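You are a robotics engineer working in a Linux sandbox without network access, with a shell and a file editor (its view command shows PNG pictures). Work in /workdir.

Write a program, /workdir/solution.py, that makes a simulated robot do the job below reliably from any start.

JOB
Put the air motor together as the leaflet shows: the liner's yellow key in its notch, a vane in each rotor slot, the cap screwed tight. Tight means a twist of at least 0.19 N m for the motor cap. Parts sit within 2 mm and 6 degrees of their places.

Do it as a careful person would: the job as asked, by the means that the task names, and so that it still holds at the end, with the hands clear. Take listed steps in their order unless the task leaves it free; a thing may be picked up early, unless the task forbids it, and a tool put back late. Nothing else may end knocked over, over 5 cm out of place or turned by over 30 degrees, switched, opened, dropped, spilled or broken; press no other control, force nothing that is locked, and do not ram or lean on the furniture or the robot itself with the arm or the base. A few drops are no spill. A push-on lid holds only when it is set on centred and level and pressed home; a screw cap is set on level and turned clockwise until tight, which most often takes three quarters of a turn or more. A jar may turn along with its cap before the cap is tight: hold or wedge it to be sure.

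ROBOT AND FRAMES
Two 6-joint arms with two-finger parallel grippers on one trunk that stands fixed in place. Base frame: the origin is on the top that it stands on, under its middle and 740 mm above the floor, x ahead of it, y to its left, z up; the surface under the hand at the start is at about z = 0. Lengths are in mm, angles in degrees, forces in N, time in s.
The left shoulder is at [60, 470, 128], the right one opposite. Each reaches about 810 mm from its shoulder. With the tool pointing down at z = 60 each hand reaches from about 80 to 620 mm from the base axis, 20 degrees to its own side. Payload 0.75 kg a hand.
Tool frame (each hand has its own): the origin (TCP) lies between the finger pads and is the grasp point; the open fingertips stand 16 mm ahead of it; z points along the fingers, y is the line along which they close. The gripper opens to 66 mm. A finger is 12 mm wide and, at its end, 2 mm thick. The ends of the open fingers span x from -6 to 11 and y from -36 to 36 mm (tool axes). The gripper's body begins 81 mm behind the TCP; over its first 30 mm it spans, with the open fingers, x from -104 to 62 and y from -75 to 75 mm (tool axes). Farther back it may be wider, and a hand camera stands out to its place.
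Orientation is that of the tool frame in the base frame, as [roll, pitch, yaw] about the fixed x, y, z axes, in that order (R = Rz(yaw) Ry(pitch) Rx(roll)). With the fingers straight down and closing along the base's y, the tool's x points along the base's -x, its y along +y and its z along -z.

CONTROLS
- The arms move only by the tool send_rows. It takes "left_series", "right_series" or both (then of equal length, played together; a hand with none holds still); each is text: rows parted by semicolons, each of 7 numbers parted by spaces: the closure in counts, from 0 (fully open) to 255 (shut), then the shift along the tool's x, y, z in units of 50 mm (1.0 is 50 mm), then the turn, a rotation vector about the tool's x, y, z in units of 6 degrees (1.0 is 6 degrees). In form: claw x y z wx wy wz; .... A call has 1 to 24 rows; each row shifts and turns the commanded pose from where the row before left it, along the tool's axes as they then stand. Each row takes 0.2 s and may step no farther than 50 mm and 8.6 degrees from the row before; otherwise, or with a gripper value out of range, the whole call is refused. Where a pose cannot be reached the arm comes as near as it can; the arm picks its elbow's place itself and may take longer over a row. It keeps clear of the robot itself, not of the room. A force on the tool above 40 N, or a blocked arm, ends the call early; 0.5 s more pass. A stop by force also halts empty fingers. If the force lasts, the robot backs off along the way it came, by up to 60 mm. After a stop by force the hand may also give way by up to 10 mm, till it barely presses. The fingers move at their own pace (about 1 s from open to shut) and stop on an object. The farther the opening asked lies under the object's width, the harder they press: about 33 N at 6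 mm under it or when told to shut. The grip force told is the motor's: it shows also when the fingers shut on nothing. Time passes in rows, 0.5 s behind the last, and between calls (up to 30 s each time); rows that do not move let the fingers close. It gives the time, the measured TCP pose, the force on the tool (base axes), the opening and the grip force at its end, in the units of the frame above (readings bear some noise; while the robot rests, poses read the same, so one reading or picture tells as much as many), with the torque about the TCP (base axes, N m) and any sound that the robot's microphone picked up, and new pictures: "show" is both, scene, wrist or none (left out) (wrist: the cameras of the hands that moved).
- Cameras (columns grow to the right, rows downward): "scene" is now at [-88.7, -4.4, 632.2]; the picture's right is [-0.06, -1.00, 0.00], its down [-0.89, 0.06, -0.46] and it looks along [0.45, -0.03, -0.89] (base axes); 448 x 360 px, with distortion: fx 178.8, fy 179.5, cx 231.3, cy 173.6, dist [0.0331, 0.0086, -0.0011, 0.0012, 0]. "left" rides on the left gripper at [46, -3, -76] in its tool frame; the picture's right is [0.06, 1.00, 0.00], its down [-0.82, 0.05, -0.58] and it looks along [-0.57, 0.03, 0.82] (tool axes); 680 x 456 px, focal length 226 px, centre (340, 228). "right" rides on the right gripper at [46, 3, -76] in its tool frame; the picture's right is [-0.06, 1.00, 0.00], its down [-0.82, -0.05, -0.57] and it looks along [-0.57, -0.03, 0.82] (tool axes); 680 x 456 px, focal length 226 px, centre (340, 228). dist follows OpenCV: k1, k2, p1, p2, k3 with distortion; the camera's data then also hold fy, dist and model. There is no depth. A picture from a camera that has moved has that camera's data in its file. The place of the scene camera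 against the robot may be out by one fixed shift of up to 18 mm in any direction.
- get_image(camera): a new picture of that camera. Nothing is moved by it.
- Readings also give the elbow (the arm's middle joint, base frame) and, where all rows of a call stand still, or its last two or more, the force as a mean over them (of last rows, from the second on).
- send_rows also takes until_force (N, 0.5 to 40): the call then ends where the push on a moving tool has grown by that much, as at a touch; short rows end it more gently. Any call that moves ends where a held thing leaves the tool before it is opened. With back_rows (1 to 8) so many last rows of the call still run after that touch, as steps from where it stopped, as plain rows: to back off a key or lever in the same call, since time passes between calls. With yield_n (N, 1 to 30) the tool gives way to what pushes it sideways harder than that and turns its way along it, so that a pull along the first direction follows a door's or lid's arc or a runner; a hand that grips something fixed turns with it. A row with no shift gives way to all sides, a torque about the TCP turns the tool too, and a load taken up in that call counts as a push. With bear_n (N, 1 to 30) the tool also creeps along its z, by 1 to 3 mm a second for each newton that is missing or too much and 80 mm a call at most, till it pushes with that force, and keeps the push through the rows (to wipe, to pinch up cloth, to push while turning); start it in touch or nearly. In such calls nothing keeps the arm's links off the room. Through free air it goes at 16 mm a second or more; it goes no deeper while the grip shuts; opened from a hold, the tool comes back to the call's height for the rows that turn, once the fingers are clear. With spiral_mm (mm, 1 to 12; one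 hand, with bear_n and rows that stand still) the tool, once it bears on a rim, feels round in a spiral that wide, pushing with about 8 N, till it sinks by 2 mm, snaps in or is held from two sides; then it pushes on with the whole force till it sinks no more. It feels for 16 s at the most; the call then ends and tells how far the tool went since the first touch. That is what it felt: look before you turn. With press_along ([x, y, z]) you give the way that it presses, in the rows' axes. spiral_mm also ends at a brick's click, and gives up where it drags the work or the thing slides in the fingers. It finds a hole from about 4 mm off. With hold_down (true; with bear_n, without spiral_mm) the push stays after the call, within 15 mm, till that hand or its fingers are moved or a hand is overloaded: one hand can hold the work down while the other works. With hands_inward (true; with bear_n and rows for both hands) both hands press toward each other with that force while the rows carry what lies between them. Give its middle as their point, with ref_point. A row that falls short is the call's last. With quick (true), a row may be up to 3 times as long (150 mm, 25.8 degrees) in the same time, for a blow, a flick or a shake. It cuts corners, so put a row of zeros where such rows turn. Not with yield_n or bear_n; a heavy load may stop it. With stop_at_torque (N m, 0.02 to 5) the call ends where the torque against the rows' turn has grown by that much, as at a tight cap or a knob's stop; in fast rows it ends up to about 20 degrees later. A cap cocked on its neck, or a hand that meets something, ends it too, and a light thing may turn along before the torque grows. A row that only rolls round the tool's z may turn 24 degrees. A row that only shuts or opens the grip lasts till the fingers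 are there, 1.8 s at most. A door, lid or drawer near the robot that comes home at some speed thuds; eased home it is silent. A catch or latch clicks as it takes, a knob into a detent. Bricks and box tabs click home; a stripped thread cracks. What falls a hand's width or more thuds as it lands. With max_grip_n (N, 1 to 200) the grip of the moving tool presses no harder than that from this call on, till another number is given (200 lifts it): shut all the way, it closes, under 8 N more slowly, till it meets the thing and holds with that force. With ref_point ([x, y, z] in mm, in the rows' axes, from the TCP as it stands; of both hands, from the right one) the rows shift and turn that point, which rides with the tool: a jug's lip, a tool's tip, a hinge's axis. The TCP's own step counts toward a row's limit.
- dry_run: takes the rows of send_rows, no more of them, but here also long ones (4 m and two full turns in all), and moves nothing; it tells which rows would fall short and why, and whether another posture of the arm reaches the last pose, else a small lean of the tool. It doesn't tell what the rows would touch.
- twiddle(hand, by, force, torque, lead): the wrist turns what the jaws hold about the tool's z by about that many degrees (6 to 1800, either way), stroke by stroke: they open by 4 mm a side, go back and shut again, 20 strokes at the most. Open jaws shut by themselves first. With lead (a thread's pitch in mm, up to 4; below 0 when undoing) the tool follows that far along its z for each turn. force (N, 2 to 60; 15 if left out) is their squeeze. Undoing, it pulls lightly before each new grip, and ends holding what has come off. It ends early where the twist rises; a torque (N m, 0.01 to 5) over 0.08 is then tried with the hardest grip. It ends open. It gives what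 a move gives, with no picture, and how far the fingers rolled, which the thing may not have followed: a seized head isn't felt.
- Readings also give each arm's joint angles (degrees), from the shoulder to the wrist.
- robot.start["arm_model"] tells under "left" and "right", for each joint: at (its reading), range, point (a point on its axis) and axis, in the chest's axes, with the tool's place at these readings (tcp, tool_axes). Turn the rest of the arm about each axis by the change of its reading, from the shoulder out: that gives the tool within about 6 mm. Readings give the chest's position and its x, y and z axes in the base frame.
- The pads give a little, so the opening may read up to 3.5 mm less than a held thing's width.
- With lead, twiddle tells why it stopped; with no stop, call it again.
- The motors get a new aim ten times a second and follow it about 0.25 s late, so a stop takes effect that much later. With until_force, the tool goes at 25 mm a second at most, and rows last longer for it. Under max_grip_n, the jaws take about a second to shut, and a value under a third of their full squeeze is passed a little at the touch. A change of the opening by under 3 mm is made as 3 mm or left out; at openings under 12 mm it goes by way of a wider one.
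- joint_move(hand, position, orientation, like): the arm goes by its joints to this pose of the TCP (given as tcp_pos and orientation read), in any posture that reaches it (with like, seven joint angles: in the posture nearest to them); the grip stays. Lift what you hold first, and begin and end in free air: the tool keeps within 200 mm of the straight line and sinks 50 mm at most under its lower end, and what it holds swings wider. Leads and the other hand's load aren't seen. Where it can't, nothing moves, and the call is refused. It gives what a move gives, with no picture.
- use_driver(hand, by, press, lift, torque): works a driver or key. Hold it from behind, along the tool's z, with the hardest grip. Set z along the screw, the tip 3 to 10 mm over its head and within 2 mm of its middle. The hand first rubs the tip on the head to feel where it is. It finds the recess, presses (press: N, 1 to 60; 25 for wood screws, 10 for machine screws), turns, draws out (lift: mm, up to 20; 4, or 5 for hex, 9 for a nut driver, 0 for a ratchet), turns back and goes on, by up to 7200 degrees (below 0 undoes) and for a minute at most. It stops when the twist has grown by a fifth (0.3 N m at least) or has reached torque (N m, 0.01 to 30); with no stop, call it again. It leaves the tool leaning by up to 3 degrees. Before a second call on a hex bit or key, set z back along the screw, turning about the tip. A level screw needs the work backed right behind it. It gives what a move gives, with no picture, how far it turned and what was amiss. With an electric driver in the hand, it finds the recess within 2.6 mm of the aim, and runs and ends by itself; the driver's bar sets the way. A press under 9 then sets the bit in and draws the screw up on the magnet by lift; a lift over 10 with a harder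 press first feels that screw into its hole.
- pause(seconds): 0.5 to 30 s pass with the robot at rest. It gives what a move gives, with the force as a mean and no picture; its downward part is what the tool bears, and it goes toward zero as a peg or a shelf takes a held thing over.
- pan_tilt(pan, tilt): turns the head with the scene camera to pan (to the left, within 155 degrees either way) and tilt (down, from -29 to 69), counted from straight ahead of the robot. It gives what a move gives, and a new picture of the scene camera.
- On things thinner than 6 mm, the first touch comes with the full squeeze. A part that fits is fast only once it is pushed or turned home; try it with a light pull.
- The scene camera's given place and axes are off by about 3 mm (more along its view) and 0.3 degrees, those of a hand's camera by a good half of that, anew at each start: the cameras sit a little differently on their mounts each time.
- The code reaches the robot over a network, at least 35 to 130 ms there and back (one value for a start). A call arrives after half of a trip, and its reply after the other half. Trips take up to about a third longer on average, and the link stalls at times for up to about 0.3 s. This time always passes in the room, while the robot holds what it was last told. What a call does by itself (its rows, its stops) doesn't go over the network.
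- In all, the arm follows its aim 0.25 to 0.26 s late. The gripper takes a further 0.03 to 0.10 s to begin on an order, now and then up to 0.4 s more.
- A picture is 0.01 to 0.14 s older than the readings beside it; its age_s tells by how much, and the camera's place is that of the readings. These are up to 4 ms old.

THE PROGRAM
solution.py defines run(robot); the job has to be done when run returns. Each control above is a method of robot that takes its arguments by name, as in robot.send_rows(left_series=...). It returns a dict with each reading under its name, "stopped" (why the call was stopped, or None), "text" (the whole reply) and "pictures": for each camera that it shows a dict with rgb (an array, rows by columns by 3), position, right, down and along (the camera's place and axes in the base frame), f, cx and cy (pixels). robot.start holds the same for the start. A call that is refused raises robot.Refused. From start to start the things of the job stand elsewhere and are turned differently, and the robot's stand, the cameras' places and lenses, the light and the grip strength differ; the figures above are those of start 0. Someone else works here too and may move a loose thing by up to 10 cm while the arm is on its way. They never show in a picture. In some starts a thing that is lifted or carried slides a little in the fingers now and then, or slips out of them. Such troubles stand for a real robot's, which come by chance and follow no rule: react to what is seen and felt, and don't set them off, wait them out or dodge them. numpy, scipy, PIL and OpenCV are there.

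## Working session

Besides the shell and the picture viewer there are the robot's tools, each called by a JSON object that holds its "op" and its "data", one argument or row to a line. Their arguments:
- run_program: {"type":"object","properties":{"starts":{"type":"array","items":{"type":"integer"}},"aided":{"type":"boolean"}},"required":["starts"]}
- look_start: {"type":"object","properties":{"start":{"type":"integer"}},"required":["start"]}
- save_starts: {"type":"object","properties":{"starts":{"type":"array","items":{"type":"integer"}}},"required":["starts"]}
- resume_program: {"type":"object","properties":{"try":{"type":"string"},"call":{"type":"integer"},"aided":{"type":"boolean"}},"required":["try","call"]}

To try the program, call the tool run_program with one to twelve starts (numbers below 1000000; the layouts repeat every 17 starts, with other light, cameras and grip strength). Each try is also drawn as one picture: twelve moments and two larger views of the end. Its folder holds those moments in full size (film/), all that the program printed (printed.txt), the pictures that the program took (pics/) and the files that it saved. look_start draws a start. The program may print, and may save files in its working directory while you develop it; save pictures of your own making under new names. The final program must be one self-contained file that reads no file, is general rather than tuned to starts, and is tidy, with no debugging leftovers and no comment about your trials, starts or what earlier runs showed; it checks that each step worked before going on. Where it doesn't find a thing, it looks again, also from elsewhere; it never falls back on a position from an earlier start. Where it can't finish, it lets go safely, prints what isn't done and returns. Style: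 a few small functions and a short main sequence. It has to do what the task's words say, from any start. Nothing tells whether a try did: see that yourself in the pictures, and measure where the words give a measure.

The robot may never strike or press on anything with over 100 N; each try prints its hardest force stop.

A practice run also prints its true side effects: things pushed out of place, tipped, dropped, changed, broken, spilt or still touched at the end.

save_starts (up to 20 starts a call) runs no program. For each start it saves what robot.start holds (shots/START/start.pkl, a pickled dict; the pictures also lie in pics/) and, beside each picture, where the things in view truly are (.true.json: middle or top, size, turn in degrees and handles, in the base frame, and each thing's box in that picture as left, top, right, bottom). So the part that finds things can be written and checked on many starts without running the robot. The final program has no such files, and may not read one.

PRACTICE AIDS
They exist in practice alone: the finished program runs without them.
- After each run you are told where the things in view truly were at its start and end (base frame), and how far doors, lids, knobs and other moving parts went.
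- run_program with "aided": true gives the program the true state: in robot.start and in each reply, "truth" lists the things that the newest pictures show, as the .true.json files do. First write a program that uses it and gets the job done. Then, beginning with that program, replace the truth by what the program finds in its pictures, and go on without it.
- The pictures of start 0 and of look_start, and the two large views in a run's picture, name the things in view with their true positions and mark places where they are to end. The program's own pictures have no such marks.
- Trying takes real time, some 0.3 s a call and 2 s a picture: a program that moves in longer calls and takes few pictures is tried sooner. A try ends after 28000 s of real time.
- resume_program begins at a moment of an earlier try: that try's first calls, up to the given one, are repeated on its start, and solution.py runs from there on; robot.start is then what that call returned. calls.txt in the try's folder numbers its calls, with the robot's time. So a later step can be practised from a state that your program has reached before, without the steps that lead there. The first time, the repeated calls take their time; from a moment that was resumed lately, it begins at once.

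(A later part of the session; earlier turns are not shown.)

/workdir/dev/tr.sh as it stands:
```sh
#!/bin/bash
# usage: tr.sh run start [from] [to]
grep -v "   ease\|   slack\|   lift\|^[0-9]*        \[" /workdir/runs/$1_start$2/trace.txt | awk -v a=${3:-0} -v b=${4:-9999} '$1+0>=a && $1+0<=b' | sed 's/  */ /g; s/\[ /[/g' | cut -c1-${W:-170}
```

```bash
cd /workdir && for s in 190 191 192 193; do echo == $s; W=170 dev/tr.sh 038 $s 95 175 | grep -v "around\|fits\|still\|^[0-9]* \[" | head -12; done; echo; W=170 dev/tr.sh 038 189 | grep "SAB\|TROUB\|inspect\|pick_out"; cat dev/reach.py | head -30
```

```text
== 190
115 pick_out rotor 0.24 [72.14 338.98 1.83] 20 36
115 vanes [0.06 0.01 0.71 0.68 0.7 0.72]
128 inspect rotor [0.74] 339 [-10.91 -19.09 15.1 44.23 50.82 43.31] tilt 90 T[90, 325, 17] y-81 t90
128 stopovers [7.55 7.46 7.25 7.58] [[368. -396. 0. 1.]
128 TROUBLE no hand can get at the rotor
137 in place [0.91 0.9 0.91 0.86]
150 inspect rotor [0.71] 310 [0.09 0.29 -0.13 -0.14 -0.12 -0.58] tilt 90 T[90, 325, 17] y-81 t90
150 stopovers [7.54 7.45 7.18 7.57] [[368. -396. 0. 1.]
150 TROUBLE no hand can get at the rotor
159 in place [0.91 0.9 0.91 0.85]
172 inspect rotor [0.71] 307 [-0.14 0.16 -0.19 -87.4 -14.88 0.08] tilt 90 T[90, 325, 17] y-81 t90
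172 stopovers [7.54 7.44 7.23 7.56] [[368. -396. 0. 1.]
== 191
99 SABDROP rotor [143.73 -135.67 0. ] [-50.21 -35.82 0. ] T[-113, 61, 17] y98 t90
99 TROUBLE SAB dropped
120 pick_out rotor 0.17 [-93. 123. 0.] 30 0
120 vanes [0.03 0.04 0.64 0.61 0.56 0.59]
135 inspect rotor [0.63] 192 [-52.73 -13.96 17.18 -14.18 89. -2.22] tilt 90 T[-120, 111, 17] y-82 t90
135 stopovers [7.44 7.06 7.54 7.32] [[408. -396. 0. 1.]
135 TROUBLE no hand can get at the rotor
148 in place [0.94 0.88 0.93 0.89]
163 inspect rotor [0.7] 290 [-0.1 0.06 0.39 0.41 0.2 -0.34] tilt 90 T[-120, 111, 17] y-82 t90
163 stopovers [7.41 7.04 7.52 7.3 ] [[408. -396. 0. 1.]
163 TROUBLE no hand can get at the rotor
175 in place [0.94 0.87 0.93 0.89]
== 192
95 SABDROP rotor [169.44 101.32 0. ] [-26.88 50.36 0. ] T[182, 152, 17] y14 t90
95 TROUBLE SAB dropped
122 pick_out rotor 0.4 [190.86 127.4 17. ] -165 90
122 vanes [0.69 0.68 0.7 0.6 0.02 0.02]
135 inspect rotor [0.72] 320 [-0.15 0.05 -0.62 2.32 -8.22 -1.36] tilt 90 T[182, 152, 17] y14 t90
135 stopovers [7.51 7.29 7.17 7.52] [[376. -348. 0. 1.]
135 TROUBLE no hand can get at the rotor
145 in place [0.92 0.94 0.9 0.68]
158 inspect rotor [0.74] 344 [0.27 -0.02 0.2 0.27 -0.69 -0.01] tilt 90 T[182, 152, 17] y14 t90
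158 stopovers [7.49 7.31 7.18 7.5 ] [[376. -348. 0. 1.]
158 TROUBLE no hand can get at the rotor
169 in place [0.92 0.94 0.9 0.68]
== 193
95 held rotor 0.8 [0.46 -0.64 0.1 0.89 0.75 -0.28] w 33.4 T[198, 98, 61] y108 t1
101 SABDROP rotor [297.14 23.01 0. ] [5.83 72.08 0. ] T[299, 22, 37] y109 t0
101 TROUBLE SAB dropped
124 pick_out rotor 0
124 vanes [0.71 0.66 0.69 0.64 0.02 0.03]
124 TROUBLE the rotor was not found
144 pick_out rotor 0
144 vanes [0.69 0.68 0.65 0.58 0.02 0.02]
144 TROUBLE the rotor was not found
163 pick_out rotor 0
163 vanes [0.7 0.67 0.66 0.62 0.02 0.04]
163 TROUBLE the rotor was not found

50 pick_out cap 0.9 [277. -121. 0.] 0 0
50 pick_out end plate 0.97 [380. -284. 0.] 0 0
50 pick_out vane block 0.86 [407. 120. 0.] 28 0
50 pick_out liner 0.81 [178. -273. 0.] -130 0
50 pick_out rotor 0.44 [449. -26. 0.] 40 0
63 inspect rotor [0.82] 437 [1.18 -2.47 -0.04 -0.09 -0.09 0.84] tilt 0 T[443, -28, 27] y-49 t0
99 SABDROP rotor [269.18 57.72 0. ] [-32.59 57.64 0. ] T[305, 148, 17] y12 t90
99 TROUBLE SAB dropped
125 pick_out rotor 0.28 [313.88 166.88 1.83] -70 36
138 inspect rotor [0.64] 208 [2.82 -44.76 15.04 -38.26 -54.77 -102.43] tilt 90 T[305, 148, 17] y12 t90
209 inspect liner [0.95] 481 [2.23 -2.76 0.29 -0.24 0.05 6.35] tilt 0 T[172, -275, 17] y147 t0
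236 TROUBLE the right arm was stopped (right hand): the held thing left the tool; the commanded pose is now the measured one
256 pick_out liner 0.84 [158. -332. 0.] 80 0
269 inspect liner [0.9] 458 [1.44 -2.74 34.32 18.79 178.94 -0.15] tilt 180 T[152, -336, 17] y178 t180
338 inspect liner [0.76] 232 [-10.79 -0.82 0.01 14.18 -24.01 0.24] tilt 90 T[116, 192, 22] y-150 t90
409 inspect liner [0.74] 207 [0.52 -0.62 0.43 -10.12 5.19 0.59] tilt 90 T[127, 193, 22] y-119 t90
484 inspect liner [0.85] 380 [-0.54 0.31 0.17 0.06 0.08 -4.79] tilt 0 T[338, 396, 17] y-140 t0
792 inspect end plate [0.93] 278 [-0.69 -0.12 0.32 -0.01 0.01 -0. ] tilt 0 T[372, -284, 5] y-154 t0
824 SABDROP end plate [260.78 -48.58 0.06] [-41.44 -48.6 -0. ] T[51, -47, 5] y-38 t180
824 TROUBLE SAB dropped
845 pick_out end plate 0.9 [59. -48. 0.] 0 0
860 inspect end plate [0.87] 239 [-1.03 1.04 -0.51 -0.11 -0.06 0.03] tilt 0 T[51, -47, 5] y-38 t180
891 TROUBLE the end plate can't be put down as it is held
894 TROUBLE the right arm was stopped (right hand): the held thing left the tool; the commanded pose is now the measured one
914 pick_out end plate 0.97 [275. -161. 0.] 0 0
927 inspect end plate [0.93] 252 [1.15 -2.07 0.03 0.04 0.01 0. ] tilt 0 T[269, -163, 5] y140 t0
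997 inspect cap [0.92] 357 [-0.26 4.04 -0.5 0.01 -0.08 -0.06] tilt 0 T[276, -109, 22] y-135 t0
1034 SABDROP cap [322.74 -68.78 0.64] [20.83 -68.57 -0. ] T[350, -126, 22] y165 t180
1034 TROUBLE SAB dropped
1055 pick_out cap 0.77 [357. -126. 43.] 180 180
1068 inspect cap [0.75] 168 [0.3 -0.07 0.79 0.1 0.07 -0.1 ] tilt 180 T[350, -126, 22] y165 t180
1138 inspect cap [0.84] 205 [-1.34 -0.53 0.87 -26.05 -14.81 0.65] tilt 90 T[315, -277, 30] y120 t90
1211 inspect cap [0.84] 246 [1.09 0.16 -0.35 0.59 -0.36 0.51] tilt 90 T[317, -277, 30] y151 t90
1284 inspect cap [0.92] 359 [-1.08 -0.25 0.06 -0.05 -0.01 -0.08] tilt 0 T[316, -277, 22] y-168 t0
from util import *
load('src/00_head.py','src/10_arm.py','src/20_see.py','src/30_shapes.py','src/40_calib.py','src/45_survey.py','src/50_plan.py','src/60_work.py')
def trace(*a): pass
import os
def bench_for(s):
    start=pickle.load(open(f'shots/{s}/start.pkl','rb'))
    T={t['name']:t for t in json.load(open(glob.glob(f'/workdir/shots/{s}/pics/*scene*.true.json')[0]))['things']}
    B=Bench(Fake(start))
    f=f'/tmp/H{s}.npy'
    if not os.path.exists(f):
        p=start['pictures']['scene'];v=View(p,camera_pose(p),np.median(p['rgb'][100:200,140:300],(0,1)))
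        guesses=[shift(x,y)@turn(2,yaw*DEG) for x in (150,250,350,450) for y in (-200,-100,0,100,200) for yaw in (0,)]
        np.save(f,best_match(HOUSING,guesses,grid(50,4),[v],1.0)[1])
    B.housing.pose=np.load(f)
    for th,n,dy in ((B.rotor,'slotted rotor',0),(B.liner,'cylinder liner',90),(B.plate,'brass end plate',0),(B.cap,'motor cap',0),(B.block,'vane block',90)):
        t=T[n];th.pose=shift(*t['centre'][:2])@turn(2,(t['yaw']+dy)*DEG)
        if t.get('tilt'): th.pose=shift(*t['centre'][:2],17)@turn(1,90*DEG)@shift(z=-26.5)
    for v,p in zip(B.vanes,(B.block.pose@POCKETS)[:4]): v.pose=p
    cov=np.zeros(CELLS.shape[:2],bool)
    for n,t in T.items():
        if n.split()[-1] in('leaflet','torch','notebook','tape'):
            q=carry(inv(shift(*t['centre'][:2])@turn(2,t['yaw']*DEG)),CELLS);cov|=(np.abs(q[...,0])<t['size'][0]/2+8)&(np.abs(q[...,1])<t['size'][1]/2+8)
    for y in(470,-470): cov|=norm(CELLS-[60,y,0],axis=-1)<70
    cov|=CELLS[...,0]<-40
    B.heights=np.minimum(45+1.5*depth(cov),280)*cov
    for A in B.arms: A.aim=A.solve(shift(300,420*A.sign,270)@downward(0))
    return B
if __name__=='__main__':
  for s in range(17):
    B=bench_for(s);out=[];t0=time.time()
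```

```bash
cd /workdir && cat dev/build.sh && dev/build.sh final && wc -l solution.py && sed -n 1,420p solution.py
```

```text
#!/bin/bash
# build.sh dev|final
cd /workdir
python3 - "$1" <<'P'
import glob,sys,re
s='\n\n'.join(open(f).read().rstrip('\n')+'\n' for f in sorted(glob.glob('src/*.py')))
if sys.argv[1]!='final': s+=open('dev/tail.py').read()+(open('dev/'+sys.argv[1]+'.py').read() if sys.argv[1]!='dev' else '')
else: s=''.join(l for l in s.splitlines(True) if not re.match(r'\s*(trace|keep)\(',l))
compile(s,'solution.py','exec');open('solution.py','w').write(s);print(len(s.splitlines()),'lines')
P
1379 lines
1379 solution.py
"""Puts the air motor together: rotor, liner, four vanes, end plate, cap.

Lengths are in mm and angles in radians. Poses are 4 x 4 matrices in the work frame: the base
frame, tied to the bolted housing, against which each arm and its camera are calibrated first.
"""
from collections import namedtuple
from functools import lru_cache
from itertools import groupby, takewhile

import cv2
import numpy as np
from scipy.ndimage import distance_transform_edt
from scipy.optimize import least_squares, nnls
from scipy.spatial.transform import Rotation

DEG = np.pi / 180
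inv, norm = np.linalg.inv, np.linalg.norm


class Trouble(Exception):
    """A step did not work out."""


# ------------------------------------------------------------------ poses

def turn(axis, angle):
    """The pose, or stack of poses, turned about the x (0), y (1) or z (2) axis."""
    angle = np.asarray(angle, float)
    pose = np.tile(np.eye(4), angle.shape + (1, 1))
    i, j = (axis + 1) % 3, (axis + 2) % 3
    pose[..., i, i] = pose[..., j, j] = np.cos(angle)
    pose[..., j, i], pose[..., i, j] = np.sin(angle), -np.sin(angle)
    return pose


def shift(x=0.0, y=0.0, z=0.0):
    place = np.stack(np.broadcast_arrays(x, y, z), -1)
    pose = np.tile(np.eye(4), place.shape[:-1] + (1, 1))
    pose[..., :3, 3] = place
    return pose


def carry(pose, points):
    """Points given in a pose's frame, in the frame around it."""
    return points @ np.swapaxes(pose[..., :3, :3], -1, -2) + pose[..., None, :3, 3]


def nudged(pose, step):
    """The pose shifted by step[:3] and turned about its origin by step[3:], in outer axes."""
    new = pose.copy()
    new[:3, :3] = cv2.Rodrigues(np.array(step[3:], float))[0] @ pose[:3, :3]
    new[:3, 3] += step[:3]
    return new


def gap(goal, pose):
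    """The step that nudges the pose onto the goal."""
    twist = Rotation.from_matrix(goal[:3, :3] @ pose[:3, :3].T).as_rotvec()
    return np.r_[goal[:3, 3] - pose[:3, 3], twist]


def wrapped(angle, period=2 * np.pi):
    return (angle + period / 2) % period - period / 2


def heading(pose):
    return np.arctan2(pose[..., 1, 0], pose[..., 0, 0])


def tilt(pose):
    return np.arccos(np.clip(pose[..., 2, 2], -1, 1))


def aslant(pose, degrees=11.5):
    return np.sin(tilt(pose)) > np.sin(degrees * DEG)


def downward(yaw, lean=0.0):
    """Fingers down, the camera behind them as seen along yaw, the fingers leaning forward."""
    return turn(2, yaw) @ turn(1, np.pi - np.asarray(lean))


# ------------------------------------------------------------------ arms

ELBOW, FOREARM, HAND = (59.55, 0.0, 300.0), 300.0, 199.8
LOWEST = np.array([-150, -95, 22, -110, 14, -168]) * DEG
HIGHEST = np.array([150, 66, 165, 110, 122, 168]) * DEG
OPEN = 66.1


class Arm:
    """One arm: its kinematics, its calibration and its moves."""

    def __init__(self, robot, side):
        self.robot, self.side, self.reading = robot, side, robot.start
        self.sign = 1 if side == "left" else -1
        self.shoulder = np.add(robot.start["chest position"], robot.start["arm_model"][side]["point"][1])
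        self.bias = np.zeros(12)  # joint offsets, shift of the base, turn of the camera
        self.white = np.median(robot.start["pictures"][side]["rgb"][:150], (0, 1))
        self.mount = self.find_mount(robot.start["pictures"][side])
        self.sightings = []  # of the housing, for the calibration
        self.snags = []  # postures in which the current step ran into trouble
        self.claw = 0
        self.aim = self.joints()

    def find_mount(self, picture):
        """The camera's pose on the tool, corrected by where it sees the fingertips."""
        given = inv(self.read_pose()) @ camera_pose(picture)
        fingers = Shape("fingers", lambda eye: finger_edges(self.width()), [], [])
        views = [View(picture, given, self.white)]
        guess = best_match(fingers, [np.eye(4)], grid(10, 1, np.arange(-10, 11)), views, 1.2)[1]
        return inv(fit(fingers, guess, views, doubt(2, 2), reaches=(4, 3, 2, 2)).pose) @ given

    def links(self, q):
        """The poses of elbow, wrist and tool for one set of joint angles or a stack of them."""
        q = np.moveaxis(q, -1, 0)
        elbow = shift(*self.shoulder) @ turn(2, q[0]) @ turn(1, q[1]) @ shift(*ELBOW) @ turn(1, q[2])
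        wrist = elbow @ shift(z=FOREARM) @ turn(2, q[3]) @ turn(1, q[4])
        return elbow, wrist, wrist @ turn(2, q[5]) @ shift(z=HAND)

    def angles(self, pose):
        """The joint angles that read as this pose; NaN out of reach."""
        x, y, z = np.moveaxis(pose[..., :3, 3] - HAND * pose[..., :3, 2] - self.shoulder, -1, 0)
        upper, bend = norm(ELBOW), np.arctan2(ELBOW[0], ELBOW[2])
        with np.errstate(invalid="ignore"):
            fold = np.arccos((x * x + y * y + z * z - upper ** 2 - FOREARM ** 2) / (2 * upper * FOREARM))
        rise = np.arctan2(np.hypot(x, y), z) - np.arctan2(FOREARM * np.sin(fold), upper + FOREARM * np.cos(fold))
        swing = np.arctan2(y, x)
        rest = turn(1, -rise - fold) @ turn(2, -swing) @ pose
        return np.stack([swing, rise - bend, fold + bend, np.arctan2(rest[..., 1, 2], rest[..., 0, 2]),
                         tilt(rest), np.arctan2(rest[..., 2, 1], -rest[..., 2, 0])], -1)

    def read_pose(self):
        pose = shift(*self.reading[self.side + "_tcp_pos"])
        pose[:3, :3] = Rotation.from_euler("xyz", self.reading[self.side + "_orientation"], True).as_matrix()
        return pose

    def joints(self):
        return self.angles(self.read_pose())

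    def width(self):
        return self.reading[self.side + "_gripper_width"]

    def tool(self, q=None, bias=None):
        """Where the tool truly is."""
        q = self.joints() if q is None else q
        bias = self.bias if bias is None else bias
        return shift(*bias[6:9]) @ self.links(q + bias[:6])[2]

    def camera(self, q=None, bias=None):
        bias = self.bias if bias is None else bias
        return self.tool(q, bias) @ nudged(np.eye(4), np.r_[0, 0, 0, bias[9:]]) @ self.mount

    def solve(self, pose):
        """The joint angles that truly put the tool at this pose."""
        return self.angles(shift(*-self.bias[6:9]) @ pose) - self.bias[:6]

    def swing(self, q):
        """Goes to these joint angles, all joints together; in two halves if that is refused."""
        pose = self.links(self.reachable(q))[2]
        like = np.insert(q * [-self.sign, 1, 1, -self.sign, 1, -self.sign], 2, 0) / DEG
        try:
            self.note(q, self.robot.joint_move(hand=self.side, position=pose[:3, 3].tolist(), like=like.tolist(),
                                               orientation=Rotation.from_matrix(pose[:3, :3]).as_euler("xyz", True).tolist()))
        except self.robot.Refused:
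            if norm(q - self.aim) < 30 * DEG:
                raise
            self.swing((self.aim + q) / 2)
            self.swing(q)

    def play(self, aims, **options):
        """Sends one row for each set of joint angles."""
        poses = self.links(self.reachable(np.array([self.aim, *aims])))[2]
        steps = [gap(step, np.eye(4)) for step in inv(poses[:-1]) @ poses[1:]]
        rows = [" ".join(f"{v:.5f}" for v in (self.claw, *step[:3] / 50, *step[3:] / (6 * DEG))) for step in steps]
        self.note(aims[-1], self.robot.send_rows(**{self.side + "_series": ";".join(rows)}, **options))

    def reachable(self, q):
        if not np.isfinite(q).all():
            raise Trouble(f"the {self.side} arm can't reach that far")
        return q

    def note(self, aim, reading):
        self.aim, self.reading = aim, reading
        if reading["stopped"]:
            self.aim = self.joints()
            raise Trouble(f"the {self.side} arm was {reading['stopped']}")

    def grip(self, width):
        self.claw = round(255 * np.clip(1 - width / OPEN, 0, 1))
        self.play([self.aim])

    def slide(self, move, pace=15.0):
        """Moves the tool's aim by this vector, or as far as it reaches, in rows of this length."""
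        rows = int(np.clip(np.ceil(norm(move) / pace), 1, 24))
        way = np.outer(np.arange(1, rows + 1) / rows, move)
        aims = self.solve(shift(*way.T) @ self.tool(self.aim))
        self.play([*takewhile(lambda q: within_limits(q, -2 * DEG), aims)] or [self.aim])

    def backed(self, pose, degrees):
        """The pose, shifted to where base, shoulder and elbow still have these degrees to go."""
        q = self.solve(pose)
        there, before = self.links(np.array([q, q - np.r_[degrees, 0, 0, 0] * DEG]))[1][:, :3, 3]
        return shift(*before - there) @ pose

    def sag(self):
        """How far the wrist stays above its aim. It grows as the tool presses on something."""
        return np.diff(self.links(np.array([self.aim, self.joints()]))[1][:, 2, 3])[0]

    def ease(self, goal, point, press=9.0):
        """Lowers a point of the tool onto its goal, or until the sag has grown by press, and gives
        what is left. No big joint turns back on the way, so that their play stays out."""
        cone = self.reachable(np.column_stack([(goal - self.backed(goal, joint))[:3, 3] for joint in np.eye(3)]))
        weight, free = np.array([1, 1, 0.3]), self.sag()
        for _ in range(24):
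            left = (goal - self.tool())[:3] @ point
            if left[2] > -1.2 or self.sag() > free + press:
                break
            self.slide(cone @ nnls(cone * weight[:, None], left * weight * min(0.65, 4.5 / -left[2]))[0])
        return left

    def lift(self, height):
        """Draws the tool straight up. The joints first take up their play, or it would swing."""
        before, start = self.joints(), self.tool()
        sense = np.sign(self.solve(shift(z=5) @ start) - before) * [0, 1, 1, 0, 1, 0]
        for _ in range(20):
            stuck = sense * ((self.joints() - before) * sense < 0.08 * DEG)
            if not stuck.any():
                break
            self.play([self.aim + stuck * [0, 0.35, 0.25, 0, 0.15, 0] * DEG])
        self.slide([0, 0, height], 4)

    def wiggle(self, twist):
        """Circles the tool's tip by the wrist, and turns it to and fro by this angle."""
        angle = np.linspace(0, 4 * np.pi, 24)
        width = 0.9 * DEG * np.sin(angle / 4)
        self.play(self.aim + np.column_stack([np.zeros((24, 3)), width * np.cos(angle), width * np.sin(angle), twist * np.sin(angle / 2)]))

    def roll(self, angle):
        """Turns the last joint alone to this angle, and gives the torque against a clockwise turn."""
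        goal = np.r_[self.aim[:5], angle]
        self.play([*np.linspace(self.aim, goal, 2 + int(abs(angle - self.aim[5]) / (21 * DEG)))[1:], goal, goal])
        return -self.read_pose()[:3, 2] @ self.reading[self.side + "_torque"]

    def look(self):
        """A picture from the hand, with the fingers left out."""
        self.play([self.aim], show="wrist")
        view = View(self.reading["pictures"][self.side], self.camera(), self.white)
        for side in (1, -1):
            view.cover(carry(self.tool(), finger_outline(self.width(), side)), 3)
        return view


def within_limits(q, margin=0.0):
    return np.all((q > LOWEST + margin) & (q < HIGHEST - margin), -1)


def camera_pose(picture):
    pose = shift(*picture["position"])
    axes = np.column_stack([picture["right"], picture["down"], picture["along"]])
    pose[:3, :3] = Rotation.from_matrix(axes).as_matrix()
    return pose


# ------------------------------------------------------------------ seeing

GREY, TINT, RED = 0, 1, 2  # a picture's channels: brightness (the table's is 1), blue - red, red - green
FAR_FIT = 6, 5, 4, 3, 2, 1.5, 1.5  # how far off, in pixels, edges are sought in each round of a fit
Shape = namedtuple("Shape", "name edges tubes boxes rests width hold top", defaults=[None] * 4)
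Fit = namedtuple("Fit", "pose share proof firmness")


class View:
    """A picture, white-balanced and free of distortion, with the pose of its camera."""

    def __init__(self, picture, pose, white):
        self.pose, self.eye = pose, pose[:3, 3]
        self.focus = np.array([picture["f"], picture.get("fy", picture["f"])])
        self.centre = np.array([picture["cx"], picture["cy"]]) - 0.5
        rgb = picture["rgb"].astype(np.float32) / np.float32(white)
        if "dist" in picture:
            lens = np.vstack([np.column_stack([np.diag(self.focus), self.centre]), [0, 0, 1]])
            rgb = cv2.undistort(rgb, lens, np.array(picture["dist"], float))
        red, green, blue = np.moveaxis(rgb, -1, 0)
        self.image = cv2.GaussianBlur(np.dstack([rgb.mean(2), blue - red, red - green]), (0, 0), 0.6)
        self.free = np.pad(np.ones(np.subtract(rgb.shape[:2], 8), np.uint8), 4)

    def project(self, points):
        seen = (points - self.eye) @ self.pose[:3, :3]
        return seen[..., :2] / np.maximum(seen[..., 2:], 1) * self.focus + self.centre

    def cover(self, outline, margin):
        """Leaves out the part of the picture inside this outline in space."""
        corners = np.int32(np.clip(self.project(outline), -5000, 5000))
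        cv2.fillPoly(self.free, [corners], 0)
        cv2.polylines(self.free, [corners], True, 0, 2 * margin + 1)

    def pixels(self, spots):
        """Rows and columns of the pixels at these spots, kept inside the picture."""
        whole = np.clip(np.rint(spots), 0, np.array(self.free.shape[::-1]) - 1).astype(int)
        return whole[..., 1], whole[..., 0]

    def normals(self, points, tangents):
        """Where edge points show, and the direction across the edge there."""
        spots = self.project(points)
        along = self.project(points + 0.1 * tangents) - spots
        along /= norm(along, axis=-1, keepdims=True) + 1e-9
        return spots, np.stack([-along[..., 1], along[..., 0]], -1)

    def seek(self, spots, normals, kinds, reach):
        """How far along each normal the picture's edge lies, and how strong it is."""
        steps = np.arange(-reach - 1, reach + 1.01, 0.5)
        line = spots[:, None] + steps[:, None] * normals[:, None]
        beside = normals[:, None, ::-1] * [1, -1]
        profile = sum(cv2.remap(self.image, np.float32(line + k * beside), None, cv2.INTER_CUBIC) for k in (-1, 0, 1))
        each = np.arange(len(spots))
        profile = profile[each, :, kinds[:, 0].astype(int)] / 3
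        slope, steps = profile[:, 2:] - profile[:, :-2], steps[2:-2]
        slope = np.where(kinds[:, 1:] == 0, np.abs(slope), slope * kinds[:, 1:])
        before, at, after = slope[:, :-2], slope[:, 1:-1], slope[:, 2:]
        peaks = np.maximum(at, 0) * (at >= before) * (at >= after)
        best = each, np.argmax(peaks * np.exp(-0.5 * (steps / reach) ** 2), 1)
        fine = 0.25 * (before - after)[best] / np.minimum((before - 2 * at + after)[best], -1e-6)
        return steps[best[1]] + np.clip(fine, -0.5, 0.5), peaks[best]

    @lru_cache(maxsize=8)
    def slopes(self, blur):
        """The direction of the picture's slope where it has an edge, fading to zero where it has none."""
        image = cv2.GaussianBlur(self.image, (0, 0), blur)
        slope = np.stack([cv2.Sobel(image, -1, 1, 0), cv2.Sobel(image, -1, 0, 1)], -1) * blur / 8
        return slope / np.sqrt((slope ** 2).sum(-1, keepdims=True) + 0.03 ** 2) * self.free[..., None, None]


def edge(points, tangents, kind):
    """Rows of point, tangent and kind. The kind is a channel and the sign of its step on crossing
    the edge to the right of the tangent, as seen by the camera; 0 stands for either sign."""
    return np.column_stack([points, np.broadcast_to(tangents, points.shape), np.tile(kind, (len(points), 1))])


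def moved(rows, pose):
    return np.column_stack([carry(pose, rows[:, :3]), rows[:, 3:6] @ pose[:3, :3].T, rows[:, 6:]])


def line(a, b, kind, count=12):
    a, b = np.array(a, float), np.array(b, float)
    return edge(np.linspace(a, b, count + 2)[1:-1], (b - a) / norm(b - a), kind)


def outline(corners, kind, count=12):
    return np.vstack([line(a, b, kind, count) for a, b in zip(corners, np.roll(corners, -1, 0))])


def rectangle(x, y, z, kind, count=16):
    return outline([(x, y, z), (-x, y, z), (-x, -y, z), (x, -y, z)], kind, count)


def ring(eye, radius, z, kind, half=0, x=0.0):
    """A circle, or its half near to (1) or far from (-1) the eye. Its kind counts outward."""
    angle = np.linspace(0, 2 * np.pi, int(16 + 2 * radius), endpoint=False)
    out = np.column_stack([np.cos(angle), np.sin(angle), 0 * angle])
    points = out * radius + [x, 0, z]
    rows = edge(points, np.cross([0, 0, np.sign(eye[2] - z)], out), kind)
    return rows[half * ((eye - points) * out).sum(1) >= 0]


def flanks(eye, radius, bottom, top, kind):
    """The two sides of a cylinder's silhouette. Their kind counts outward."""
    spread = np.arccos(min(1, radius / np.hypot(*eye[:2])))
    (x, y), (u, v) = [radius * np.array([np.cos(a), np.sin(a)]) for a in np.arctan2(eye[1], eye[0]) + [spread, -spread]]
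    count = int(spread * (top - bottom) / 3)
    return np.vstack([line((x, y, bottom), (x, y, top), kind, count), line((u, v, top), (u, v, bottom), kind, count)])


def drum(eye, bottom, top, kind):
    """The silhouette of a cylinder, from the radius and height of its two rims. Its kind counts outward."""
    return np.vstack([ring(eye, *top, kind, np.sign(top[1] - eye[2])), ring(eye, *bottom, kind, np.sign(eye[2] - bottom[1])),
                      flanks(eye, (bottom[0] + top[0]) / 2, bottom[1], top[1], kind)])


def cuboid(eye, xs, ys, zs, kind, pace=1.5):
    """The silhouette of a box. Its kind counts outward."""
    corners = np.stack(np.meshgrid(xs, ys, zs), -1).reshape(-1, 3)
    rays = corners - eye
    outermost = (np.cross(rays[:, None], rays) @ rays.T).max(2) + np.eye(8) < 1e-4
    return np.vstack([line(a, b, kind, int(norm(b - a) / pace)) for a, b in corners[np.argwhere(outermost)]])


def inside(shape, points, margin):
    """Which points, given in the shape's frame, lie in it or within the margin of it."""
    x, y, z = np.moveaxis(points, -1, 0)
    hit = np.zeros(x.shape, bool)
    for bore, radius, bottom, top in shape.tubes:
        distance = np.hypot(x, y)
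        hit |= (distance > bore - margin) & (distance < radius + margin) & (z > bottom - margin) & (z < top + margin)
    for length, width, bottom, top in shape.boxes:
        hit |= (np.abs(x) < length + margin) & (np.abs(y) < width + margin) & (z > bottom - margin) & (z < top + margin)
    return hit


def visible_edges(shape, pose, view, others, every=1):
    """The shape's edges, in its frame, that neither it nor the other things hide."""
    rows = shape.edges(carry(inv(pose), view.eye[None])[0])[::every]
    points = carry(pose, rows[:, :3])
    rays = view.eye - points
    rays = points[:, None] + (rays / norm(rays, axis=1, keepdims=True))[:, None] * np.arange(1.5, 110, 1.5)[:, None]
    hidden = inside(shape, carry(inv(pose), rays), -0.3)
    for other, place in others:
        if norm((place - pose)[:2, 3]) < 60 + 2 * max(max(solid[:2]) for solid in other.tubes + other.boxes):
            hidden[:, 1:] |= inside(other, carry(inv(place), rays[:, 1:]), 0.3)
    return rows[~hidden.any(1)]


def search(shape, guesses, shifts, view, blur, others=()):
    """How well the shape's edges show at each guess (rows) under each shift (columns), up to 1."""
    slopes, scores = view.slopes(blur), []
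    for guess in guesses:
        rows = visible_edges(shape, guess, view, others, 2)
        points = carry(guess, rows[:, :3])
        normals = view.normals(points, rows[:, 3:6] @ guess[:3, :3].T)[1]
        at = view.pixels(view.project(points + shifts[:, None]))
```

```bash
cd /workdir && sed -n 420,800p solution.py
```

```text
        at = view.pixels(view.project(points + shifts[:, None]))
        slope = slopes[(*at, rows[:, 6].astype(int))]
        across = (slope * normals).sum(-1)
        match = np.where(rows[:, 7] == 0, 2 * across ** 2 - (slope ** 2).sum(-1), across * rows[:, 7])
        scores.append(match.sum(1) / (0.7 * view.free[at].sum(1) + 0.3 * len(rows) + 1))
    return np.array(scores)


def doubt(across, height=0.0, tip=0.0, yaw=0.0):
    """Steps by which a pose may be off, in mm and degrees."""
    return np.diag([across, across, height, tip * DEG, tip * DEG, yaw * DEG])


def grid(reach, step, heights=(0,)):
    line = np.arange(-round(reach / step), round(reach / step) + 1) * step
    return np.stack(np.meshgrid(line, line, heights), -1).reshape(-1, 3)


def matches(shape, guesses, shifts, views, blur, others=()):
    """The score and pose of each guess at its best shift, the best first."""
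    scores = np.mean([search(shape, guesses, shifts, view, blur, others) for view in views], 0)
    return [(scores[k].max(), shift(*shifts[scores[k].argmax()]) @ guesses[k]) for k in np.argsort(-scores.max(1))]


def best_match(*arguments):
    return matches(*arguments)[0]


def fit(shape, pose, views, doubt, others=(), reaches=(4, 3, 2, 1.5, 1.5)):
    """Draws a pose onto the edges in the pictures. The rows of doubt are the steps by which the
    given pose may be off. Gives the pose, the share of its edge points found, how many more were
    found than missed, and how firmly they fix the pose."""
    expected, prior = pose, inv(doubt.T @ doubt + np.diag([1e-3] * 3 + [1e-7] * 3))
    for reach in reaches:
        firmness, pull, found = np.zeros((6, 6)), prior @ gap(expected, pose), []
        for view in views:
            rows = visible_edges(shape, pose, view, others)
            rows = rows[view.free[view.pixels(view.project(carry(pose, rows[:, :3])))] > 0]
            if not len(rows):
                continue
            spots, normals = view.normals(carry(pose, rows[:, :3]), rows[:, 3:6] @ pose[:3, :3].T)
            offset, strength = view.seek(spots, normals, rows[:, 6:], reach)
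            moved = [view.project(carry(nudged(pose, step), rows[:, :3])) - spots for step in np.eye(6) * 1e-4]
            slope = (np.array(moved) * normals).sum(-1) / 1e-4
            weight = strength ** 2 / (strength ** 2 + 0.04 ** 2) / (1 + (3 * offset / reach) ** 2)
            firmness += (slope * weight) @ slope.T
            pull += slope @ (weight * offset)
            found.extend((strength > 0.025) & (np.abs(offset) < 0.9))
        pose = nudged(pose, np.linalg.solve(firmness + prior, pull))
    return Fit(pose, sum(found) / max(len(found) + 3, 40), 2 * sum(found) - len(found), firmness)


# ------------------------------------------------------------------ the things

BLUE, WARM, BROWN, DARK, EITHER = (TINT, -1), (TINT, 1), (RED, -1), (GREY, 1), (GREY, 0)  # inside an edge
NOT_BLUE = WARM
ECCENTRIC = 1.6  # the liner's bore lies off its middle, away from the key
QUARTERS = turn(2, np.arange(4) * 90 * DEG)
FLOOR, RIM, LINER_TOP, CAP_ON = 62.1, 75.0, 96.1, 72.0  # heights in the housing


def housing_edges(eye):
    body = np.vstack([ring(eye, 29.1, 33.5, BLUE), flanks(eye, 29, 32, 62, BLUE), ring(eye, 29.3, 61.7, BLUE, -1),
                      ring(eye, 26.05, RIM, BLUE, -1), ring(eye, 23.75, RIM, NOT_BLUE, 1),
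                      ring(eye, 22.7, FLOOR, NOT_BLUE, -1), ring(eye, 5.05, 61.7, DARK)])
    at_notch = (body[:, 0] < -15) & (np.abs(body[:, 1]) < 7) & (body[:, 2] > 60)
    return np.vstack([rectangle(44.7, 74.5, 9.2, EITHER), moved(rectangle(36.9, 41.1, 32.5, EITHER), shift(-0.5)),
                      body[~at_notch]])


def slot_edges(eye):
    """The dark slot along x: its lips down the rotor's side, and its bevelled mouth at the end in view."""
    up = np.sign(eye[2] - 26.5)
    rows = []
    for side in (1, -1):
        if eye[0] > 17 + 0.15 * abs(eye[1]):
            rows.append(line(*[(16.95, side * 1.7, 41.5), (16.95, side * 1.7, 11.5)][::-side], DARK, 14))
        height = up * (eye[2] - 26.5) - 16.5
        shows = height > 1.7 * (side * eye[1] - 2.7)
        for half, z, kind in [(1.7, 15, DARK), (2.7, 16.7, EITHER)] if shows else [(2.7, 16.7, DARK)]:
            ends = [(x, side * half, 26.5 + up * z) for x in (7, 17)]
            rows.append(line(*ends[::-int(side * up)], kind, 6))
    return np.vstack(rows)


def rotor_edges(eye):
    rims = np.vstack([ring(eye, 17, 43.2, EITHER), ring(eye, 17, 9.8, EITHER)])
    slots = [moved(slot_edges(eye @ quarter[:3, :3]), quarter) for quarter in QUARTERS]
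    return np.vstack([rims[np.abs(rims[:, :2]).min(1) > 3], flanks(eye, 17, 10, 43, EITHER), *slots,
                      flanks(eye, 3.95, 43, 52, EITHER), flanks(eye, 3.95, 1, 10, EITHER),
                      ring(eye, 2.9, 53, EITHER), ring(eye, 2.9, 0, EITHER)])


def key_edges(eye):
    return cuboid(eye, (-25.8, -22.7), (-3.5, 3.5), (0.9, 13), WARM, 0.7)


def liner_edges(eye):
    up = np.sign(eye[2] - 17)
    body = np.vstack([drum(eye, (22.7, 0), (23.0, 33.4), DARK), ring(eye, 19.75, 17 + 15.3 * up, DARK, -1, ECCENTRIC),
                      ring(eye, 19.7, 17 + 17 * up, EITHER, 1, ECCENTRIC)])
    at_key = (body[:, 0] < -20) & (np.abs(body[:, 1]) < 5) & (body[:, 2] < 13)
    return np.vstack([body[~at_key], key_edges(eye)])


def plate_edges(eye):
    return np.vstack([drum(eye, (22.45, 0), (22.7, 9.6), WARM), ring(eye, 11.1, 10.1, BLUE), ring(eye, 11.1, -0.1, BLUE)])


def cap_edges(eye):
    return np.vstack([drum(eye, (29.4, 0.7), (29.2, 43), BLUE), ring(eye, 7.95, 43.4, EITHER)])


def vane_edges(eye):
    return cuboid(eye, (-4.85, 4.85), (-1.4, 1.4), (0, 33), BROWN, 0.7)


def block_edges(eye):
    return rectangle(25, 105, 15, (GREY, -1), 30)


def finger_edges(width):
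    rows = []
    for side in (1, -1):
        far, near = np.array([-1.6, side * width / 2, 15.5]), np.array([8.3, side * width / 2, 15.5])
        for a, b in ((far + [-16.3, side * 4.5, -45], far), (far, near),
                     (near + [0, side * 1.9, 0], near + [4.8, side * 12.6, -24])):
            rows.append(line(*(a, b)[::-side], DARK))
    return np.vstack(rows)


def finger_outline(width, side):
    corners = [(8.6, 0, 16), (-1.3, 0, 16), (-24, 5, -50), (-20, 4, -75), (10, 300, -75), (18, 300, -35), (14, 12, -12)]
    return (np.array(corners) + [0, width / 2, 0]) * [1, side, 1]


def spins(step, span=360):
    return turn(2, np.arange(0, span, step) * DEG)


def tipped(angle, height, length, yaws=spins(15), rolls=np.eye(4)):
    """The ways in which a part may rest, tipped by this angle and with its middle at this height."""
    return (shift(z=height) @ yaws[:, None] @ turn(1, angle * DEG) @ rolls @ shift(z=-length / 2)).reshape(-1, 4, 4)


def resting(width, length, yaws):
    """Upright, upside down and on its side."""
    return np.vstack([yaws, tipped(180, length / 2, length, yaws), tipped(90, width / 2, length)])


def centre(shape):
    return np.array([0, 0, max(solid[3] for solid in shape.tubes + shape.boxes) / 2])


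def turned_over(shape):
    return shift(*2 * centre(shape)) @ turn(0, np.pi)


MAST = Shape("mast", None, [(-1, 51, 0, 100), (-1, 35, 0, 700)], [])
HOUSING = Shape("housing", housing_edges, [(-1, 29, 0, FLOOR), (23.7, 26, FLOOR, RIM)], [(45, 75, 0, 9), (37, 41, 0, 32)])
BLOCK = Shape("vane block", block_edges, [], [(25, 105, 0, 15)], spins(4, 180))
ROTOR = Shape("rotor", rotor_edges, [(-1, 17, 11.3, 41.7), (-1, 4, 0, 53)], [],
              np.vstack([spins(10, 90), tipped(35.5, 23.4, 53, rolls=spins(15, 90)),
                         tipped(90, 17, 53, spins(15, 180), spins(15, 90))]), 34, 31, 43)
LINER = Shape("liner", liner_edges, [(20.5, 22.8, 0, 34)], [], resting(45.6, 34, spins(10)), 45.6, 21, 34)
KEY = Shape("key", key_edges, LINER.tubes, [])
VANE = Shape("vane", vane_edges, [], [(5, 1.5, 0, 33)], None, 3, 24, 33)
PLATE = Shape("end plate", plate_edges, [(5, 22.7, 0, 10)], [], np.vstack([spins(360), tipped(90, 22.7, 10, spins(15, 180))]), 45.4, 3, 10)
CAP = Shape("cap", cap_edges, [(7.8, 29.3, 0, 43)], [], resting(58.6, 43, spins(360)), 58.6, 28, 43)
LEANS = np.vstack([spins(30) @ turn(1, angle * DEG) @ inv(spins(30)) for angle in (7, 14, 21, 28)])
EITHER_WAY_UP = "rotor", "end plate"


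# ------------------------------------------------------------------ calibration

BIAS_DOUBT = np.r_[np.array([0.6, 0.5, 0.4, 3, 3, 3]) * DEG, [0.5] * 3, [0.2 * DEG] * 3]
SIGHTS = (0, 20, 130), (50, 25, 90), (-50, 25, 90), (80, 10, 70), (0, 0, 70), (-80, 10, 70)  # turn, lean, distance


def hover(arm, pose):
    """The pose raised above all things on the table, and drawn in as far as the arm needs."""
    inward = np.append(arm.shoulder[:2] - pose[:2, 3], 0)
    moves = np.outer(np.arange(0, 200, 10), inward / norm(inward)) + [0, 0, max(195 - pose[2, 3], 0)]
    poses = shift(*moves.T) @ pose
    return poses[np.argmax(within_limits(arm.solve(poses)))]


def rise(arm):
    here = arm.tool(arm.aim)
    if here[2, 3] < 190:
        arm.slide((hover(arm, here) - here)[:3, 3], 20)


def park(arm):
    """Up, and out of the way."""
    rest = arm.solve(shift(300, 420 * arm.sign, 270) @ downward(0))
    if norm(rest - arm.aim) > 10 * DEG:
        rise(arm)
        arm.swing(rest)


def scene_view(robot, offset=(0, 0, 0)):
    picture = robot.get_image(camera="scene")["pictures"]["scene"]
    return View(picture, shift(*offset) @ camera_pose(picture), np.median(picture["rgb"][100:200, 140:300], (0, 1)))


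def adjust(arms, housing):
    """Sets the arms' biases, and gives the housing's pose, that best explain all sightings of it."""
    def errors(values):
        pose, parts = nudged(housing, [*values[:2], 0, 0, 0, values[2]]), [values[:3] / [30, 30, 0.1]]
        for arm, bias in zip(arms, values[3:].reshape(2, -1)):
            parts += [weight @ gap(arm.camera(q, bias) @ seen, pose) for q, seen, weight in arm.sightings]
            parts.append(bias / BIAS_DOUBT)
        return np.concatenate(parts)

    values = least_squares(errors, np.r_[0, 0, 0, arms[0].bias, arms[1].bias], x_scale="jac").x
    arms[0].bias, arms[1].bias = values[3:].reshape(2, -1)
    return nudged(housing, [*values[:2], 0, 0, 0, values[2]])


def bearing(arm, point):
    return np.arctan2(point[1] - arm.shoulder[1], point[0] - arm.shoulder[0])


def viewpoints(arm, point, yaw, lean, distance):
    """Joint angles for looking at a point from one side, with the hand ever more stretched out."""
    stretch = turn(2, bearing(arm, point)) @ turn(1, -np.arange(0, 45, 5) * DEG)
    q = arm.solve(shift(*point) @ stretch @ downward(yaw * DEG, lean * DEG) @ shift(z=-distance))
    return q[within_limits(q)]


def sight_housing(arm, housing, *side):
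    """Looks at the housing from one side and notes where the camera saw it."""
    q = viewpoints(arm, [*housing[:2, 3], 60], *side)
    if not len(q):
        return
    arm.swing(q[0])
    view = arm.look()
    yaws, reach = ((0,), 24) if arm.sightings else ((-12, -6, 0, 6, 12), 48)
    guesses = housing @ turn(2, np.array(yaws) * DEG)
    pose = best_match(HOUSING, guesses, grid(reach, 3, (-20, -10, 0, 10, 20)), [view], 2.5)[1]
    seen = fit(HOUSING, pose, [view], doubt(10, 10, 4, 6), reaches=(8, 8, 6, 4, 3, 2, 1.5, 1.5))
    if seen.share > 0.6:
        spread = inv(seen.firmness) + doubt(0.1, 0.1, 0.05, 0.05) ** 2
        arm.sightings.append((arm.joints(), inv(view.pose) @ seen.pose, np.linalg.cholesky(inv(spread)).T))


def calibrate(bench):
    """Finds the housing, and learns from it how far each arm's readings and the scene camera are off."""
    arms = bench.arms
    for arm in arms:
        park(arm)
        arm.sightings = []
    guesses = [shift(x, y) @ turn(2, yaw * DEG) for x in (150, 250, 350, 450) for y in (-200, -100, 0, 100, 200)
               for yaw in (-20, 0, 20)]
    housing = first = best_match(HOUSING, guesses, grid(50, 4), [scene_view(bench.robot)], 1.0)[1]
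    for arm in arms:
        for sight in SIGHTS:
            sight_housing(arm, housing, *sight)
            housing = adjust(arms, housing)
        park(arm)
        if len(arm.sightings) < 3:
            raise Trouble("the housing was not found")
    bench.housing.pose, bench.scene_offset = housing, (housing - first)[:3, 3]


# ------------------------------------------------------------------ survey

CELL = 4.0
CELLS = np.stack(np.meshgrid(np.arange(-200, 760, CELL), np.arange(-720, 720, CELL), 0, indexing="ij"), -1)[:, :, 0]
IN_REACH = (norm(np.abs(CELLS) - [60, 400, 0], axis=-1) < 640) & (np.abs(CELLS[..., 1]) < 630) & (CELLS[..., 0] > -100)
LOOKOUTS = (400, 0), (270, 0), (140, 0), (140, -25)  # the hand's x and lean
POCKETS = shift(0, np.array([-89, -53.5, -18, 18, 53.5, 89]), 4)  # where vanes may stand in their block


class Thing:
    """Something on the table. It has no pose while it is missing, and an arm while it is held."""

    def __init__(self, shape, pose=None):
        self.shape, self.pose = shape, pose
        self.arm = self.held = self.taken_from = None
        self.misses = []  # where it was looked for in vain
        self.turned = 0.0  # how far it has been screwed on

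    def __iter__(self):
        return iter((self.shape, self.pose))


class Bench:
    """The arms, and all that is known about the table."""

    def __init__(self, robot):
        self.robot, self.arms = robot, [Arm(robot, "left"), Arm(robot, "right")]
        self.mast, self.housing, self.scene_offset = Thing(MAST, np.eye(4)), Thing(HOUSING), None
        self.rotor, self.liner, self.plate, self.cap, self.block = map(Thing, (ROTOR, LINER, PLATE, CAP, BLOCK))
        self.vanes, self.fitted = [Thing(VANE) for _ in range(4)], []
        self.parts = [self.rotor, self.liner, *self.vanes, self.plate, self.cap]
        self.heights = np.zeros(CELLS.shape[:2])

    def things(self, *without):
        return [thing for thing in (self.mast, self.housing, self.block, *self.parts)
                if thing.pose is not None and thing.arm is None and thing not in without]

    def nearest_arm(self, point):
        return min(self.arms, key=lambda arm: norm(arm.shoulder[:2] - point[:2]))

    def loose(self, things):
        return [thing for thing in things if thing not in self.fitted and thing.arm is None]

    def clutter(self, points):
        """How high unknown things may stand under these points."""
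        cell = np.clip((points - CELLS[0, 0])[..., :2] // CELL, 0, np.subtract(self.heights.shape, 1)).astype(int)
        return self.heights[cell[..., 0], cell[..., 1]]


def bare_table(view):
    """The largest smooth, grey patch in a picture."""
    slope = np.hypot(cv2.Sobel(view.image, -1, 1, 0), cv2.Sobel(view.image, -1, 0, 1)) / 8
    rough = norm(slope, axis=-1) / (cv2.GaussianBlur(view.image[..., GREY], (0, 0), 2) + 0.3)
    grey = (view.image[..., GREY] > 0.45) & (np.abs(view.image[..., TINT:]).max(-1) < 0.2) & (view.free > 0)
    smooth = np.uint8(grey & (rough < 0.008 + 3 * np.percentile(rough[grey], 30)))
    smooth = cv2.morphologyEx(smooth, cv2.MORPH_OPEN, np.ones((3, 3)))
    _, labels, stats, _ = cv2.connectedComponentsWithStats(smooth, connectivity=4)
    return labels == 1 + stats[1:, cv2.CC_STAT_AREA].argmax()


def covered_cells(views):
    """Where no picture shows the bare table: at its level, and a little above it."""
    levels = CELLS + np.array([[0, 0, 2], [0, 0, 24]])[:, None, None]
    return ~np.any([bare_table(view)[view.pixels(view.project(levels))] for view in views], 0)


def depth(cells):
    """How far each of these cells lies from the nearest that is not one of them."""
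    return distance_transform_edt(cells) * CELL


def footprints(things, margin):
    return np.any([inside(shape, carry(inv(pose), CELLS + [0, 0, z]), margin) for shape, pose in things for z in (5, 25)], 0)


def islands(covered):
    """The middles of the small patches in which the table is covered, and how much is covered around each."""
    around = cv2.GaussianBlur(np.float32(covered), (0, 0), 40 / CELL)
    deep, spots = depth(covered) * (depth(depth(covered) < 55) > 68) * (around < 0.6) * IN_REACH, []
    while deep.max() > 11:
        cell = np.unravel_index(deep.argmax(), deep.shape)
        spots.append((CELLS[cell], around[cell]))
        deep[norm(CELLS - CELLS[cell], axis=-1) < 15 + deep.max()] = 0
    return spots


def nearest_views(views, spot):
    clear = [view for view in views if view.free[view.pixels(view.project(spot + grid(25, 25, (20,))))].all()]
    return sorted(clear or views, key=lambda view: norm(view.eye - spot))[:2]


def pick_out(bench, thing, covered, views):
    """Where a thing is: as it was last seen, or else at the patch that looks most like it."""
    shape, others = thing.shape, bench.things(thing)
    if thing.pose is not None:
        score, pose = best_match(shape, [thing.pose], grid(8, 2), nearest_views(views, thing.pose[:3, 3]), 1.2, others)
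        if score > 0.6:
            return pose
    best, found, shifts = 0 if shape is ROTOR else 0.15, None, grid(45 if shape is BLOCK else 21, 3)
    for spot, around in islands(covered):
        score, pose = best_match(shape, shift(*spot) @ shape.rests, shifts, nearest_views(views, spot), 1.2, others)
        if shape is ROTOR:
            score += 0.15 - 0.6 * around
        score -= 0.12 * sum(norm((miss - spot)[:2]) < 35 for miss in thing.misses)
        if score > best:
            best, found = score, pose
    return found


def count_vanes(bench, views):
    """Notes in which pockets of the block the loose vanes stand."""
    matches = []
    if bench.block.pose is not None:
        near = nearest_views(views, bench.block.pose[:3, 3])
        bench.block.pose = fit(BLOCK, bench.block.pose, near, doubt(5, 1, 0.3, 4), bench.things(bench.block)).pose
```

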